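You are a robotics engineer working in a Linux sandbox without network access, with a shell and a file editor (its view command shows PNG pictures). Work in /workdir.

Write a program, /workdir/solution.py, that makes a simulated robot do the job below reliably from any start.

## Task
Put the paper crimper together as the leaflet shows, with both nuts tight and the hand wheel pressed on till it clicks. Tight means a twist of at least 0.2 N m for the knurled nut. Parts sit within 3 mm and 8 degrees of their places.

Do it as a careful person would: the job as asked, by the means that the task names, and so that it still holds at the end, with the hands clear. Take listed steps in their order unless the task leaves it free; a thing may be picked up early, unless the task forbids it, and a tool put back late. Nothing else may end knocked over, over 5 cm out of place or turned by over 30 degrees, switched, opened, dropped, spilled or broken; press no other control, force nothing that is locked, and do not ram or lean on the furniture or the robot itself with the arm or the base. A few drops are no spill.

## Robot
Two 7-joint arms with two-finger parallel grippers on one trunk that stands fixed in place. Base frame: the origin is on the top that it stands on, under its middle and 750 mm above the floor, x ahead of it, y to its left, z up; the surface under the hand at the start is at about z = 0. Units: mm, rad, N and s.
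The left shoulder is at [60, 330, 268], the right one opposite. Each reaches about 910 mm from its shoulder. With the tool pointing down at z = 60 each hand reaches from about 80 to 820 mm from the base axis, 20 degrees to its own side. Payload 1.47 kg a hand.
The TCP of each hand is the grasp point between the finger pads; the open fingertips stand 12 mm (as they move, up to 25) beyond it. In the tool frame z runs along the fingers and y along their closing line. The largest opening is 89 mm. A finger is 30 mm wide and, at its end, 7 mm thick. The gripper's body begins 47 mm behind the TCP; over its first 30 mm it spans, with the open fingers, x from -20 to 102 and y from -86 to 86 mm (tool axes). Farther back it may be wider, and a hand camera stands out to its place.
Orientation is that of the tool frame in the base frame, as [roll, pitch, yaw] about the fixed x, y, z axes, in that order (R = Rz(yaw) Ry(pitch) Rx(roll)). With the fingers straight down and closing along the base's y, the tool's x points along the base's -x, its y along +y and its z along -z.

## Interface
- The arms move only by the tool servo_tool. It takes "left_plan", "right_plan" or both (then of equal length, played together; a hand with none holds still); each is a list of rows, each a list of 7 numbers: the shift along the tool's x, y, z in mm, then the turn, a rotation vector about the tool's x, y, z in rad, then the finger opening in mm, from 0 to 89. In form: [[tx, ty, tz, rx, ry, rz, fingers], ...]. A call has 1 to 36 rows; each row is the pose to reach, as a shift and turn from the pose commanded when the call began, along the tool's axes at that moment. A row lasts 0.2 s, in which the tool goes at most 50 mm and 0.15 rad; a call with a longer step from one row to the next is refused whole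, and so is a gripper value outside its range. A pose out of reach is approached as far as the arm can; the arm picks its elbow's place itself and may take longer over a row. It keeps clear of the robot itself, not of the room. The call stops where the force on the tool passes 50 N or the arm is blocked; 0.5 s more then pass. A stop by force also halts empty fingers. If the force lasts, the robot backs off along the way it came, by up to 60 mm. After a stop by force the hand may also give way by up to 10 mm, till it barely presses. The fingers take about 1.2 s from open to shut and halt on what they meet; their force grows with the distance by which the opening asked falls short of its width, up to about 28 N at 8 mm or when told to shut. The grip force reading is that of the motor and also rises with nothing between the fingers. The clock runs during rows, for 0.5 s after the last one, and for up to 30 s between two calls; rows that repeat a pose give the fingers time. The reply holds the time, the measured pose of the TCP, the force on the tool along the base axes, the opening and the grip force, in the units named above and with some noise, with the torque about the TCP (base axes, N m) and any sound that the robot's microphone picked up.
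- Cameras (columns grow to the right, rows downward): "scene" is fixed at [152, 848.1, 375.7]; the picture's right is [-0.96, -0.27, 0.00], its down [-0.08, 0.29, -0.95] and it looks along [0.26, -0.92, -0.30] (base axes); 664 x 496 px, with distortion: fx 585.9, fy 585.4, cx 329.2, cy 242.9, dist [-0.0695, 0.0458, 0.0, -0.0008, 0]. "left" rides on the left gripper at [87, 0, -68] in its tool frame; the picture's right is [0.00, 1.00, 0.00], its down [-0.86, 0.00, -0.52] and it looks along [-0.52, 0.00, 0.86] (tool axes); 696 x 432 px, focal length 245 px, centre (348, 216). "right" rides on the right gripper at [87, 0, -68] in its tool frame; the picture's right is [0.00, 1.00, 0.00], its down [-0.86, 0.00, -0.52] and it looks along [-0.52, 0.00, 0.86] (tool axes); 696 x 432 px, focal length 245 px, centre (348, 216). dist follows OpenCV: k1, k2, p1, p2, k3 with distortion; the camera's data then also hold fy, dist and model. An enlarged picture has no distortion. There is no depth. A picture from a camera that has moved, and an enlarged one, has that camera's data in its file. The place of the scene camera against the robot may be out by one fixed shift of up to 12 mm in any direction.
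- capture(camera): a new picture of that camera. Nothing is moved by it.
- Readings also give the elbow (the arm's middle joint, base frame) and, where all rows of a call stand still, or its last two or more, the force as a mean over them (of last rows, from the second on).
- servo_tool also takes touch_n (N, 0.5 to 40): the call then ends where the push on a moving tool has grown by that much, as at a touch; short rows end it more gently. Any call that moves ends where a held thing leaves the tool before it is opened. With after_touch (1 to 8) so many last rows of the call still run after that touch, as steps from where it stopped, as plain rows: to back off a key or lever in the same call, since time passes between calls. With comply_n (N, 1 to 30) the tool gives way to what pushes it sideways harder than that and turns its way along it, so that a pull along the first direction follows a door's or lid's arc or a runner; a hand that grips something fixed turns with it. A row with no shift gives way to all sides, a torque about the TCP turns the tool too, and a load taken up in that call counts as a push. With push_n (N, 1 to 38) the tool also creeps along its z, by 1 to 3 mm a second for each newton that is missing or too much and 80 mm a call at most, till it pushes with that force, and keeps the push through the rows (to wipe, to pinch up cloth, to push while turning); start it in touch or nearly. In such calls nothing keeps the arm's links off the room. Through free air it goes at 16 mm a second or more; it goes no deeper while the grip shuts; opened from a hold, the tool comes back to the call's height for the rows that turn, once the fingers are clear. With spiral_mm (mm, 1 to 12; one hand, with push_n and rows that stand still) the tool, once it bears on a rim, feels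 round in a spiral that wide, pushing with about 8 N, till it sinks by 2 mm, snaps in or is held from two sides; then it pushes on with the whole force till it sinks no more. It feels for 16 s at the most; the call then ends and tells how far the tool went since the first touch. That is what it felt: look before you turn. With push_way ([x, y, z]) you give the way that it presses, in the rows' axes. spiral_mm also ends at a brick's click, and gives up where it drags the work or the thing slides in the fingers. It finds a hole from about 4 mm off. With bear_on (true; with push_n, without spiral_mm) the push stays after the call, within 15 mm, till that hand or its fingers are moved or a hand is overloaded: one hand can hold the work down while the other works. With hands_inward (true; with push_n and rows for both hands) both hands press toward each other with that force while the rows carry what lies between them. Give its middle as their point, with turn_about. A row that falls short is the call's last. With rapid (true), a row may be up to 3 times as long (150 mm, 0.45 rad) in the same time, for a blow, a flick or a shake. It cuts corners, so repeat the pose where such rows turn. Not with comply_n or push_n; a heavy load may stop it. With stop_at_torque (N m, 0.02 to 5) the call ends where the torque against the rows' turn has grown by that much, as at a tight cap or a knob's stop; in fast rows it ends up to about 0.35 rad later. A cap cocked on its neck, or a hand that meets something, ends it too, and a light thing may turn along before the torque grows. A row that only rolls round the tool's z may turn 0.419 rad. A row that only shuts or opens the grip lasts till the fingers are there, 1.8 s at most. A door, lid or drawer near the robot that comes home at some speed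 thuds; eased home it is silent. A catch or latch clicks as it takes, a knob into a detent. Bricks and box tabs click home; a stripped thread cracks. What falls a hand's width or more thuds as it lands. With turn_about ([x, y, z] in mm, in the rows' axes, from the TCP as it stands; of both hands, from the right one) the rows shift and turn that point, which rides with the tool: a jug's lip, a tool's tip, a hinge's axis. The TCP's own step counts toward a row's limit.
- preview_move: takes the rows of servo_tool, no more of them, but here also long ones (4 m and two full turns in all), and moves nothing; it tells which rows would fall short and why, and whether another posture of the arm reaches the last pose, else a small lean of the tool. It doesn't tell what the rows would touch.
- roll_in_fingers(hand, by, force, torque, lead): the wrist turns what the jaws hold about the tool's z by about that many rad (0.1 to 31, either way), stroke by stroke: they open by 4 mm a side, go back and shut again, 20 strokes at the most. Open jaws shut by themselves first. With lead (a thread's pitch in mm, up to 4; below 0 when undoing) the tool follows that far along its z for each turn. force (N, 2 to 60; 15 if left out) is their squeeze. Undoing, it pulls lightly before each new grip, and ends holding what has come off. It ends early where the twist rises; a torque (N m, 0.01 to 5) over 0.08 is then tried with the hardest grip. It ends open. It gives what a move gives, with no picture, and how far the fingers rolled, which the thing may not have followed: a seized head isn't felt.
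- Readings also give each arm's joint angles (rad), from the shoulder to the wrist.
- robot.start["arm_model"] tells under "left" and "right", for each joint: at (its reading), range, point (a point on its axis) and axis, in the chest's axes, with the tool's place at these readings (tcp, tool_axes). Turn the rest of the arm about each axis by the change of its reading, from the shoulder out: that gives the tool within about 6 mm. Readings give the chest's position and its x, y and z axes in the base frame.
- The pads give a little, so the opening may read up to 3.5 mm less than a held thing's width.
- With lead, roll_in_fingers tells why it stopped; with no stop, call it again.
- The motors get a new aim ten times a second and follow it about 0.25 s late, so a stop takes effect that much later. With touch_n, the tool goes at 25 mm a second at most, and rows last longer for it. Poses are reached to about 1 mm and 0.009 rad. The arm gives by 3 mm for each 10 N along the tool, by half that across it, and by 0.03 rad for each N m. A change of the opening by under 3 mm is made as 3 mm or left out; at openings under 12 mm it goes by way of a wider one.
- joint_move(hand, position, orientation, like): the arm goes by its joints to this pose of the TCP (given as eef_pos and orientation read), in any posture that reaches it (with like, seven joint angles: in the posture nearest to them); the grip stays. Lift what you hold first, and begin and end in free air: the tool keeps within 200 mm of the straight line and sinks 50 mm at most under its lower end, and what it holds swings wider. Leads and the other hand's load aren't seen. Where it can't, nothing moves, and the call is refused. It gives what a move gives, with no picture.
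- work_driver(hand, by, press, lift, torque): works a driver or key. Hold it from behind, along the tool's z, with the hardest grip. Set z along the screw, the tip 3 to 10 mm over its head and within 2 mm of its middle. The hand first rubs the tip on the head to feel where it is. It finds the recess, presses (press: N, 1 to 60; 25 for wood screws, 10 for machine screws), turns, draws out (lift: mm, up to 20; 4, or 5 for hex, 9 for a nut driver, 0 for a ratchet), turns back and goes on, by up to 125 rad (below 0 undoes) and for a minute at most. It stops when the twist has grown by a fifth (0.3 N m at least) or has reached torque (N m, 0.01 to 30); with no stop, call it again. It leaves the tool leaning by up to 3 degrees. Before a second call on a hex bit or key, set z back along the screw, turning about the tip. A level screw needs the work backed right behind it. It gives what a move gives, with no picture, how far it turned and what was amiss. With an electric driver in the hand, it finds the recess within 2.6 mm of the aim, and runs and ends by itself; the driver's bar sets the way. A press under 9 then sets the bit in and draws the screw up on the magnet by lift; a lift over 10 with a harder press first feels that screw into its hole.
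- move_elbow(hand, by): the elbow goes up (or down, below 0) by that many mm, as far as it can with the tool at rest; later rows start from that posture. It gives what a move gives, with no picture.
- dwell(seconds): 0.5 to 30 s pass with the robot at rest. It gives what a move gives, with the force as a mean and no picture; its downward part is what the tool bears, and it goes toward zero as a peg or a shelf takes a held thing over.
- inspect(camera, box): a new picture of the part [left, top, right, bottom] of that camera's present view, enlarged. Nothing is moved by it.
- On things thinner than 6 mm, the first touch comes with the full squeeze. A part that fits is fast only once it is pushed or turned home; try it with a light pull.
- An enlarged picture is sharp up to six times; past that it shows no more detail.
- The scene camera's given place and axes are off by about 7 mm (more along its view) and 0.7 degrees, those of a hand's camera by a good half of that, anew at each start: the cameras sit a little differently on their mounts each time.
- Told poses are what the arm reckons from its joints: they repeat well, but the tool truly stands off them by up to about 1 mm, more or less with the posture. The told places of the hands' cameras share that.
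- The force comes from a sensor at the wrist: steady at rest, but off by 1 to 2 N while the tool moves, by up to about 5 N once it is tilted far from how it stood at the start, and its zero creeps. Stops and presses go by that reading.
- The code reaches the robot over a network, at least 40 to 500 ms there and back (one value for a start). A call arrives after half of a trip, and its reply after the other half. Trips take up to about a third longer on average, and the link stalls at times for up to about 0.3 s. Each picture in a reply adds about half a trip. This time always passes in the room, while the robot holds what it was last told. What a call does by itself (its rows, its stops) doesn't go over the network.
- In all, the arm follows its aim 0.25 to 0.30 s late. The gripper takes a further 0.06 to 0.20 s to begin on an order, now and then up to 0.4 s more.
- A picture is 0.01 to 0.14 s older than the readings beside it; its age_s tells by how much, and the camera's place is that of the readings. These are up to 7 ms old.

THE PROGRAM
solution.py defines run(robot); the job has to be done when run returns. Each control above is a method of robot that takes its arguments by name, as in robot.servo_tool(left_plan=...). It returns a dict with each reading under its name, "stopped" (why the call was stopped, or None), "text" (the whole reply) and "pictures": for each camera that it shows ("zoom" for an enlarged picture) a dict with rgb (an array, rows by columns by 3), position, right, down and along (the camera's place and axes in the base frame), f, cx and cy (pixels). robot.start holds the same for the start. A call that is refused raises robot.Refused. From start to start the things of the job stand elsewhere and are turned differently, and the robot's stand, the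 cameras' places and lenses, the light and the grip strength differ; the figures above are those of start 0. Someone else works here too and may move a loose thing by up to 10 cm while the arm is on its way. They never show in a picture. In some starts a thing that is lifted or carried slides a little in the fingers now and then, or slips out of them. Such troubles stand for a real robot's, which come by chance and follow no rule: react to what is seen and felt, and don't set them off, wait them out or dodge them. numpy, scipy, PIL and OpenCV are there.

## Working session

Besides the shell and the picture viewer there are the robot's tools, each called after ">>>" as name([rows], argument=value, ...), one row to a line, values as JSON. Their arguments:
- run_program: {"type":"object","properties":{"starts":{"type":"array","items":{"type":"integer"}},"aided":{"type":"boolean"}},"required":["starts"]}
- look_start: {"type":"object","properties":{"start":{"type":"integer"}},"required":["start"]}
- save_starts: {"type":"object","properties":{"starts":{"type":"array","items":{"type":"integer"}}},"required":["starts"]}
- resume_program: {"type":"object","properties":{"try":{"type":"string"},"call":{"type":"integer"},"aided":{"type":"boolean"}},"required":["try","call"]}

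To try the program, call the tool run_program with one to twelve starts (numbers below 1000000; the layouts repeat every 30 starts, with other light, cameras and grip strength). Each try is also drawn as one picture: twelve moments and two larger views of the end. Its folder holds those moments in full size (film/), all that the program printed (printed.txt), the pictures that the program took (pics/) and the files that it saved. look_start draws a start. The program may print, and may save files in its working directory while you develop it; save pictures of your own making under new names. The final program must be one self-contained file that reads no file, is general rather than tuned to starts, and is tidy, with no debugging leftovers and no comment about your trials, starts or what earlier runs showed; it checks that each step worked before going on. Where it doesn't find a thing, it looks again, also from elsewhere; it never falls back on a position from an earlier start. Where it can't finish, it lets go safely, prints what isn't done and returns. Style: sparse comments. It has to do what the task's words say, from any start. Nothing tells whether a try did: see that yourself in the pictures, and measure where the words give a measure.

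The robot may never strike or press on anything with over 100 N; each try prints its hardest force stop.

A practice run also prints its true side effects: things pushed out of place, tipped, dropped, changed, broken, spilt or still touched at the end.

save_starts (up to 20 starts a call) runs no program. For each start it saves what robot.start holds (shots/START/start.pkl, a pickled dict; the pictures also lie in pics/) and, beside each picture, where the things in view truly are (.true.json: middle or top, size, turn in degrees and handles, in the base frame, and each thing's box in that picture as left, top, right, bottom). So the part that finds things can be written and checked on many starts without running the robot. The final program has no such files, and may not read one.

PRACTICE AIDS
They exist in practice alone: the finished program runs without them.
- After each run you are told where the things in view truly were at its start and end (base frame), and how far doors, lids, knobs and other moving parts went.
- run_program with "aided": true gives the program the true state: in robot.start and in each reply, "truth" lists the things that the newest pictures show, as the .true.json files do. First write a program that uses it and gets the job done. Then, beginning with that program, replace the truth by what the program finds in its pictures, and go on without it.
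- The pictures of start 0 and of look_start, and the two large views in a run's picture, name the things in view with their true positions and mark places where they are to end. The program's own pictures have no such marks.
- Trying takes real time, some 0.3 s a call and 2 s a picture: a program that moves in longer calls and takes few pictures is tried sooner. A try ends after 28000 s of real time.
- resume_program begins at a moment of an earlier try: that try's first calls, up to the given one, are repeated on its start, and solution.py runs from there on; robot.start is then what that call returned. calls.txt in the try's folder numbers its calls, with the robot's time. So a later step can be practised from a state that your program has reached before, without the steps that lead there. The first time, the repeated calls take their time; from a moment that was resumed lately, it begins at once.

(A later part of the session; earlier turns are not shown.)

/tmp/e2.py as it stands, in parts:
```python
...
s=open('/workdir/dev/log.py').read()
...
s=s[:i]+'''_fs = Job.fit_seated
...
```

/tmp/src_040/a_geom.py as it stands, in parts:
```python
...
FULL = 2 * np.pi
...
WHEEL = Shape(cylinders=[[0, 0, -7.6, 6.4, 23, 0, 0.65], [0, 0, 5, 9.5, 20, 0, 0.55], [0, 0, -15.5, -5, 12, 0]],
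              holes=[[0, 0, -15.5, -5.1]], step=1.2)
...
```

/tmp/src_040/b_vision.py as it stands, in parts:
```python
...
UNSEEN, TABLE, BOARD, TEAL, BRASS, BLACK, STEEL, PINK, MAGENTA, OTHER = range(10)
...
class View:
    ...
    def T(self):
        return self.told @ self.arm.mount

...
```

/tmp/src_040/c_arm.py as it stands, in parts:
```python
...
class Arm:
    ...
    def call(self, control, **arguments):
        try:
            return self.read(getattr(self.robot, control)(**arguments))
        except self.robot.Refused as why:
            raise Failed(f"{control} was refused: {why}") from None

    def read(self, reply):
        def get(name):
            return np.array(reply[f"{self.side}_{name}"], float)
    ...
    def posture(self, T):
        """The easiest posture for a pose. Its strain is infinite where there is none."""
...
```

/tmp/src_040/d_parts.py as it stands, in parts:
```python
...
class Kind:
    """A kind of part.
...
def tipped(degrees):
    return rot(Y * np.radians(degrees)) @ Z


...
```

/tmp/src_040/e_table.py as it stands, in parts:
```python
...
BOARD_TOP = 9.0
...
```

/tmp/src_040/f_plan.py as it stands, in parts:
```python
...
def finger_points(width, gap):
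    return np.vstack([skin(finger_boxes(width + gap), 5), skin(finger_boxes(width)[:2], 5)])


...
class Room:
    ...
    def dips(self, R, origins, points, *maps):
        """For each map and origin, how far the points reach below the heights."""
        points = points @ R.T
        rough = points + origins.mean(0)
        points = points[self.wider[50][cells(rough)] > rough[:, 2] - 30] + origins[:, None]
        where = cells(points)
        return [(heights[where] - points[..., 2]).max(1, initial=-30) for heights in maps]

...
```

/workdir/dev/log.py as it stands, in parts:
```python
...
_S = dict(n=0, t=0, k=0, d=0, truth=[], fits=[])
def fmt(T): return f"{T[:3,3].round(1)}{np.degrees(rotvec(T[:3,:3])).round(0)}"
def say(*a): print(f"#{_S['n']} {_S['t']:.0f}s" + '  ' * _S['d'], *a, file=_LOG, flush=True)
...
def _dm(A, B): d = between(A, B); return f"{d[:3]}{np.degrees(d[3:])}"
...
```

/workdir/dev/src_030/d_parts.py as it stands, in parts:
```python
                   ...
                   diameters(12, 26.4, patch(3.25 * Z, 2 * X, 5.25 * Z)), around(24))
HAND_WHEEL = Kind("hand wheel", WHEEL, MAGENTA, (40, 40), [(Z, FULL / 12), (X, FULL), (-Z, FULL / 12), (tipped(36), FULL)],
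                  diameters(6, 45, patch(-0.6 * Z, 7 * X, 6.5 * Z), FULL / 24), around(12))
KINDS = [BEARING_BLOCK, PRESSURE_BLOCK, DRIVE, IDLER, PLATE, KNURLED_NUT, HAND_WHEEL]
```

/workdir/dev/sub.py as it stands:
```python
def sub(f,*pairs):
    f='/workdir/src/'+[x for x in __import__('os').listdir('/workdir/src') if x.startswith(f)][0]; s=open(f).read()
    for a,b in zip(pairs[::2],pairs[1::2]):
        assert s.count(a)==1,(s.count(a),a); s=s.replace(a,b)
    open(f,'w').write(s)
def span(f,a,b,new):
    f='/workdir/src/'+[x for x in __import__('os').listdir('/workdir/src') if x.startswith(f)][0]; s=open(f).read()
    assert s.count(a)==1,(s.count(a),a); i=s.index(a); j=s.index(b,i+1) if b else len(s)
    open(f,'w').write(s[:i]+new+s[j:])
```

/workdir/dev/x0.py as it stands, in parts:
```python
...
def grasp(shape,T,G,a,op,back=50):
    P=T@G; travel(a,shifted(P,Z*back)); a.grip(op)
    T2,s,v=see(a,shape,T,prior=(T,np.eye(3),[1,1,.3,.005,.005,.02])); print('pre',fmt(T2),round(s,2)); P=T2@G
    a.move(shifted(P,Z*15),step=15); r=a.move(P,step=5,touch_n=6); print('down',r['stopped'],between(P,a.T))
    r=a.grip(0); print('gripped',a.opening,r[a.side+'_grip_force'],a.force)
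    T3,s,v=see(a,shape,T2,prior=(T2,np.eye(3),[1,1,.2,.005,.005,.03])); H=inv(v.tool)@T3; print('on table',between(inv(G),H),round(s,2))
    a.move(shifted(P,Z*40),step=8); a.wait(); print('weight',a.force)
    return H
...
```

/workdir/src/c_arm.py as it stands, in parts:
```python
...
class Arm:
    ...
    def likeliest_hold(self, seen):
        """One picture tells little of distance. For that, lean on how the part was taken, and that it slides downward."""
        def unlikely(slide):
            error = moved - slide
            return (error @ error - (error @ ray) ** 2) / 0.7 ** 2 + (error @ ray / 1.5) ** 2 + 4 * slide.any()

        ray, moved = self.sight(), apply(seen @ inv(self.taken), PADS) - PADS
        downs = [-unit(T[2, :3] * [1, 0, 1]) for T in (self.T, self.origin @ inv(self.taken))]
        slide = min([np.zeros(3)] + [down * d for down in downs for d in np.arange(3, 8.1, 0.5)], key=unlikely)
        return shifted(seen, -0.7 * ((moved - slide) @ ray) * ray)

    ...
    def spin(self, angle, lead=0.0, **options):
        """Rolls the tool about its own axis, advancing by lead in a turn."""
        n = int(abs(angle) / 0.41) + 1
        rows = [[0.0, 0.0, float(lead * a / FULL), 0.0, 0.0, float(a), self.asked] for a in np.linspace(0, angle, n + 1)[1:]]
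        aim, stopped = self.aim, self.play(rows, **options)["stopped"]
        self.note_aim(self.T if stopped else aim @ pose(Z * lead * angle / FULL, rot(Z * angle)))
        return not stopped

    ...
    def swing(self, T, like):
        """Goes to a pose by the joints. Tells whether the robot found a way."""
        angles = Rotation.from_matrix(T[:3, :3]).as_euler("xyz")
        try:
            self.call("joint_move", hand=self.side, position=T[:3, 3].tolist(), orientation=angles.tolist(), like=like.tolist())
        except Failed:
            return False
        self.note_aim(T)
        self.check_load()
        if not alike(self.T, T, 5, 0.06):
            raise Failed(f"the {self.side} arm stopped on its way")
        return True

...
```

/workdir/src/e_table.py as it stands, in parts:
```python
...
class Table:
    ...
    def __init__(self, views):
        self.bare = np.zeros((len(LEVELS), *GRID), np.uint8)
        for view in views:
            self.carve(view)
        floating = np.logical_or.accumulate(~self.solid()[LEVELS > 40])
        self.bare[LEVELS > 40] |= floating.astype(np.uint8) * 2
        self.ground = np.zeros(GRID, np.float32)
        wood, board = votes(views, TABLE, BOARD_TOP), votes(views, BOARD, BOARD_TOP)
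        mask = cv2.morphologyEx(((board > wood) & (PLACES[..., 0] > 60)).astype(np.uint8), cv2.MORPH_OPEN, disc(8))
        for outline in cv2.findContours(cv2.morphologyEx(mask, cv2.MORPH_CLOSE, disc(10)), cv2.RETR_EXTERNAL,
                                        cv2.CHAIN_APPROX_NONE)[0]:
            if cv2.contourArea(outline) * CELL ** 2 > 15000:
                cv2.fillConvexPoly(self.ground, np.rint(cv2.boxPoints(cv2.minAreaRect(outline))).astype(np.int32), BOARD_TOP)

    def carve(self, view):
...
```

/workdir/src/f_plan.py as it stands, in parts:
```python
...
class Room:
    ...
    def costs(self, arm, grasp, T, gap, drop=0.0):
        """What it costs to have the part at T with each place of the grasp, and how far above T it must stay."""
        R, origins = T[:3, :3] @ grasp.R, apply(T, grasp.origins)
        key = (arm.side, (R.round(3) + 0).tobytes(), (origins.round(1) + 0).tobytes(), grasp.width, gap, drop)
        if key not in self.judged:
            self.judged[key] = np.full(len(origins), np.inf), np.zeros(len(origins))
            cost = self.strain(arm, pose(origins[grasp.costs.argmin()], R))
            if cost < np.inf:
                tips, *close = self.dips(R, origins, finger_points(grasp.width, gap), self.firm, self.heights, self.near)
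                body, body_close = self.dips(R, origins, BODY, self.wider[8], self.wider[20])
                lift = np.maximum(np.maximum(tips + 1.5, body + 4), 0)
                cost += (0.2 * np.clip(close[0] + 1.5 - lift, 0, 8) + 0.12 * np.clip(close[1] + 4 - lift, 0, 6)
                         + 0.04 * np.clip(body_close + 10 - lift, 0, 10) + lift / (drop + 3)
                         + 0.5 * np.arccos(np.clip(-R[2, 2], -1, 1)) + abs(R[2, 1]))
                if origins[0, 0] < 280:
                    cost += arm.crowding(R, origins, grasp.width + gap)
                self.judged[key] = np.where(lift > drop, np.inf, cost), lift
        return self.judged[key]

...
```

```bash
cd /workdir && for r in 040_start101 040_start102 040_start107; do echo == $r; awk '/locate nut/{p=1} /tighten/{p=0} p' runs/$r/log.txt | sed -E "s/\{'stopped': 'in row ([0-9]+)[^}]*\}/stop\1/" | grep -v ' frame \|insert' | cut -c1-140; done
```

```text
== 040_start101
#430 816s locate nut [ 308. -298.] -> [ 308.2 -295.7   18.5][ -0.   0. 146.] up [-0. -0.  1.] 0.66 3
#430 816s plan right c1.2 w26 g13 8>7 seat
#438 838s picked ov 0.66 0.69 op 26.1 held [-0.6  0.  -0.2] F [ 0.5  0.  -1. ]
#440 840s   load 0.80 [-0.1 -0.  -0.3][-0.   0.3 -0.1] raw [ 0.  -0.  -0.5] net [-0.1 -0.  -0.3]
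#444 848s   load 0.79 [-0.1  0.   0.1][-0.   0.3 -0.1] raw [-0.2 -0.  -0.2] net [-0.2 -0.  -0.2]
#447 854s     ! servo_tool stop7 [313.5  47.9 168.7] F [ 0.  -0.2 -0.8] op 26.1
#449 855s   load 0.80 [ 0. -0. -0.][-0.   0.2 -0.1] raw [-0.1 -0.  -0.3] net [-0.2 -0.  -0.3]
#452 861s   release [ 49.8  17.3 139. ][ 0. -0. 90.] F [ 0.5  0.2 -0.8] lean 8
#521 999s locate nut [ 244. -342.] -> [ 245.2 -339.3   18.5][ -0.   0. 145.] up [-0.  0.  1.] 0.66 3
#521 999s plan right c1.7 w26 g13 23>22 seat
#529 1024s picked ov 0.75 0.66 op 26.1 held [-0.2  0.  -0.2] F [ 0.6  0.4 -1.5]
#531 1032s   load 0.82 [-0.1  0.   0.1][ 0.1 -0.3 -0. ] raw [-0.5  0.   0.5] net [-0.1  0.   0.1]
#535 1040s   load 0.68 [ 0. -0. -0.][ 0. -0.  0.] raw [-0.4  0.   0.4] net [-0.1  0.   0.1]
#538 1044s     ! servo_tool stop5 [285.8 -55.  174. ] F [ 0.3 -0.2  0.3] op 26.1
#540 1045s   load 0.69 [ 0.  0. -0.][ 0.  -0.1  0. ] raw [-0.3  0.   0.3] net [-0.   0.   0.1]
#543 1050s     ! servo_tool stop5 [286.  -54.5 174.1] F [ 0.1 -0.1  0.3] op 26.1
#546 1054s     ! servo_tool stop4 [287.6 -56.  174.2] F [0.3 0.  0.3] op 26.1
#549 1058s     ! servo_tool stop5 [285.6 -54.5 174.1] F [0.2 0.  0.1] op 26.1
#552 1064s   release [-51.4 -17.  139.3][ 0. -0. 90.] F [ 1.6  0.7 -1.4] lean 23
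== 040_start102
#305 512s locate nut [ 370. -396.] -> [ 367.  -393.1   17.4][ -0.   0. 117.] up [-0. -0.  1.] 0.70 3
#305 512s plan right c1.0 w26 g13 0>0 seat
#313 530s picked ov 0.72 0.59 op 26.9 held [0.1 0.  0.4] F [ 0.9  0.  -0.9]
#315 532s   load 0.75 [ 0.2  0.2 -0.9][-0.1  0.1 -0. ] raw [ 1.4  0.2 -2.2] net [ 0.2  0.2 -0.9]
#319 539s   load 0.75 [-0.1  0.   0.1][-0.1 -0.  -0. ] raw [ 1.   0.2 -1.9] net [ 0.   0.2 -0.8]
#322 543s     ! servo_tool stop7 [239.2 -60.2 169.1] F [0.5 0.  0. ] op 26.9
#324 544s   load 0.77 [-0.  0. -0.][-0.1 -0.1 -0.1] raw [ 1.   0.2 -1.9] net [ 0.   0.2 -0.9]
#327 548s     ! servo_tool stop7 [238.6 -60.7 168.1] F [ 0.8  0.4 -1. ] op 26.9
#330 553s   release [-51.2 -17.  139.7][ 0.  0. 30.] F [ 0.7  0.2 -0.8] lean 0
#399 675s locate nut [ 190. -352.] -> [ 190.3 -347.2   18.5][ -0.   0. 141.] up [-0. -0.  1.] 0.68 3
#399 675s plan right c2.3 w26 g13 45>45 seat
#407 698s picked ov 0.83 0.64 op 26.9 held [-0.2  0.  -0.5] F [-0.5  1.2 -0.7]
#409 705s   load 0.83 [-0.3  0.2 -0.4][0.  0.  0.1] raw [-0.2  0.2 -0.4] net [-0.3  0.2 -0.4]
#413 711s   load 0.80 [ 0.2  0.1 -0.3][ 0.  -0.2 -0. ] raw [ 0.7  0.3 -1.4] net [-0.1  0.3 -0.7]
#416 715s     ! servo_tool stop6 [223.9  43.8 171.5] F [-0.2  0.9  0.3] op 26.9
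#418 716s   load 0.83 [ 0.2 -0.  -0.2][ 0.1 -0.3 -0.1] raw [ 1.3  0.3 -1.9] net [ 0.1  0.3 -0.9]
#421 719s     ! servo_tool stop6 [224.1  43.4 171.7] F [-0.5  0.7  0.4] op 26.9
#424 724s   release [ 50.8  16.2 139.8][-0. -0. 60.] F [ 1.7  3.2 -0.1] lean 45
== 040_start107
#333 661s locate nut [ 300. -174.] -> [ 298.7 -171.8   18.5][  -0.    0. -180.] up [ 0. -0.  1.] 0.60 3
#333 661s plan right c1.0 w26 g13 8>7 seat
#341 684s picked ov 0.67 0.61 op 26.9 held [0.3 0.  0.4] F [-0.2  0.4 -0.3]
#343 686s   load 0.72 [ 0.  -0.1 -0.1][0.1 0.2 0.1] raw [ 0.2 -0.1 -0.3] net [ 0.  -0.1 -0.1]
#347 695s   load 0.77 [ 0. -0. -0.][0.1 0.2 0. ] raw [ 0.3 -0.1 -0.4] net [ 0.1 -0.1 -0.2]
#350 701s   release [ 50.2  17.8 139.4][ -0.   0. 150.] F [-0.1  0.6  0. ] lean 8
#413 834s locate nut [ 286. -352.] -> [ 286.6 -350.    18.5][ -0.  -0. 153.] up [-0. -0.  1.] 0.61 3
#413 834s plan right c1.3 w26 g13 15>15 seat
#421 856s picked ov 0.64 0.65 op 26.5 held [-0.3  0.  -0.5] F [-0.2  0.4 -0.4]
#423 858s   load 0.80 [ 0.3 -0.2 -0.1][0.1 0.1 0.1] raw [ 0.6 -0.2 -0.4] net [ 0.3 -0.2 -0.1]
#427 866s   load 0.77 [-0.1  0.   0. ][0.  0.2 0.1] raw [ 0.4 -0.2 -0.2] net [ 0.2 -0.2 -0. ]
#430 872s     ! servo_tool stop6 [254.4 -56.4 170.1] F [0.8 0.1 0. ] op 26.1
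#432 873s   load 0.79 [ 0. -0. -0.][0.1 0.1 0.1] raw [ 0.4 -0.2 -0.3] net [ 0.2 -0.2 -0. ]
#435 878s     ! servo_tool stop6 [253.3 -56.5 170.1] F [-0.2  0.   0.6] op 26.1
#438 882s     ! servo_tool stop6 [253.1 -57.5 170.4] F [-0.4  0.5  0.8] op 26.1
#441 888s   release [-47.8 -17.8 139. ][ -0.   0. 135.] F [2.5 0.1 0.1] lean 15
```

```bash
cd /workdir && cat >> dev/log.py <<'E'
_rd = Arm.read
def _read(s, reply):
    _S['text'] = reply.get('text', ''); return _rd(s, reply)
Arm.read = _read
_rc = Arm.reach
def _reach(s, T, *a, **k):
    j0, T0 = s.joints, s.aim
    try: _rc(s, T, *a, **k)
    except Lost as e:
        if 'short' in str(e): say('SHORT', fmt(T), 'off', _dm(T, s.T), 'from', _dm(T, T0), 'j', j0, s.joints.round(2).tolist(), 'el', s.elbow, 'plan', s.posture(T).strain, s.posture(T).joints, repr(_S['text'][:200]), repr(_S['text'][-300:]))
        raise
Arm.reach = _reach
E
python - <<'E'
exec(open('dev/sub.py').read())
sub('c','''        rows = [[0.0, 0.0, float(lead * a / FULL), 0.0, 0.0, float(a), self.asked] for a in np.linspace(0, angle, n + 1)[1:]]
''','''        turns = np.linspace(0, angle, n + 1)[1:].tolist()
        rows = [[0.0, 0.0, lead * a / FULL, 0.0, 0.0, a, self.asked] for a in turns]
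''')
sub('c','''            self.call("joint_move", hand=self.side, position=T[:3, 3].tolist(), orientation=angles.tolist(), like=like.tolist())
''','''            self.call("joint_move", hand=self.side, position=T[:3, 3].tolist(), orientation=angles.tolist(),
                      like=like.tolist())
''')
sub('c','''"""One picture tells little of distance. For that, lean on how the part was taken, and that it slides downward."""''','''"""One picture tells little of distance. For that, lean on how the part was taken and on gravity."""''')
sub('d','''HAND_WHEEL = Kind("hand wheel", WHEEL, MAGENTA, (40, 40), [(Z, FULL / 12), (X, FULL), (-Z, FULL / 12), (tipped(36), FULL)],
''','''HAND_WHEEL = Kind("hand wheel", WHEEL, MAGENTA, (40, 40),
                  [(Z, FULL / 12), (X, FULL), (-Z, FULL / 12), (tipped(36), FULL)],
''')
sub('e','''                cv2.fillConvexPoly(self.ground, np.rint(cv2.boxPoints(cv2.minAreaRect(outline))).astype(np.int32), BOARD_TOP)
''','''                corners = cv2.boxPoints(cv2.minAreaRect(outline))
                cv2.fillConvexPoly(self.ground, np.rint(corners).astype(np.int32), BOARD_TOP)
''')
sub('f','''                tips, *close = self.dips(R, origins, finger_points(grasp.width, gap), self.firm, self.heights, self.near)
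''','''                fingers = finger_points(grasp.width, gap)
                tips, *close = self.dips(R, origins, fingers, self.firm, self.heights, self.near)
''')
E
dev/mk; awk 'length>120{print FILENAME":"FNR": "length}' src/*.py
```

```text
(no output)
```

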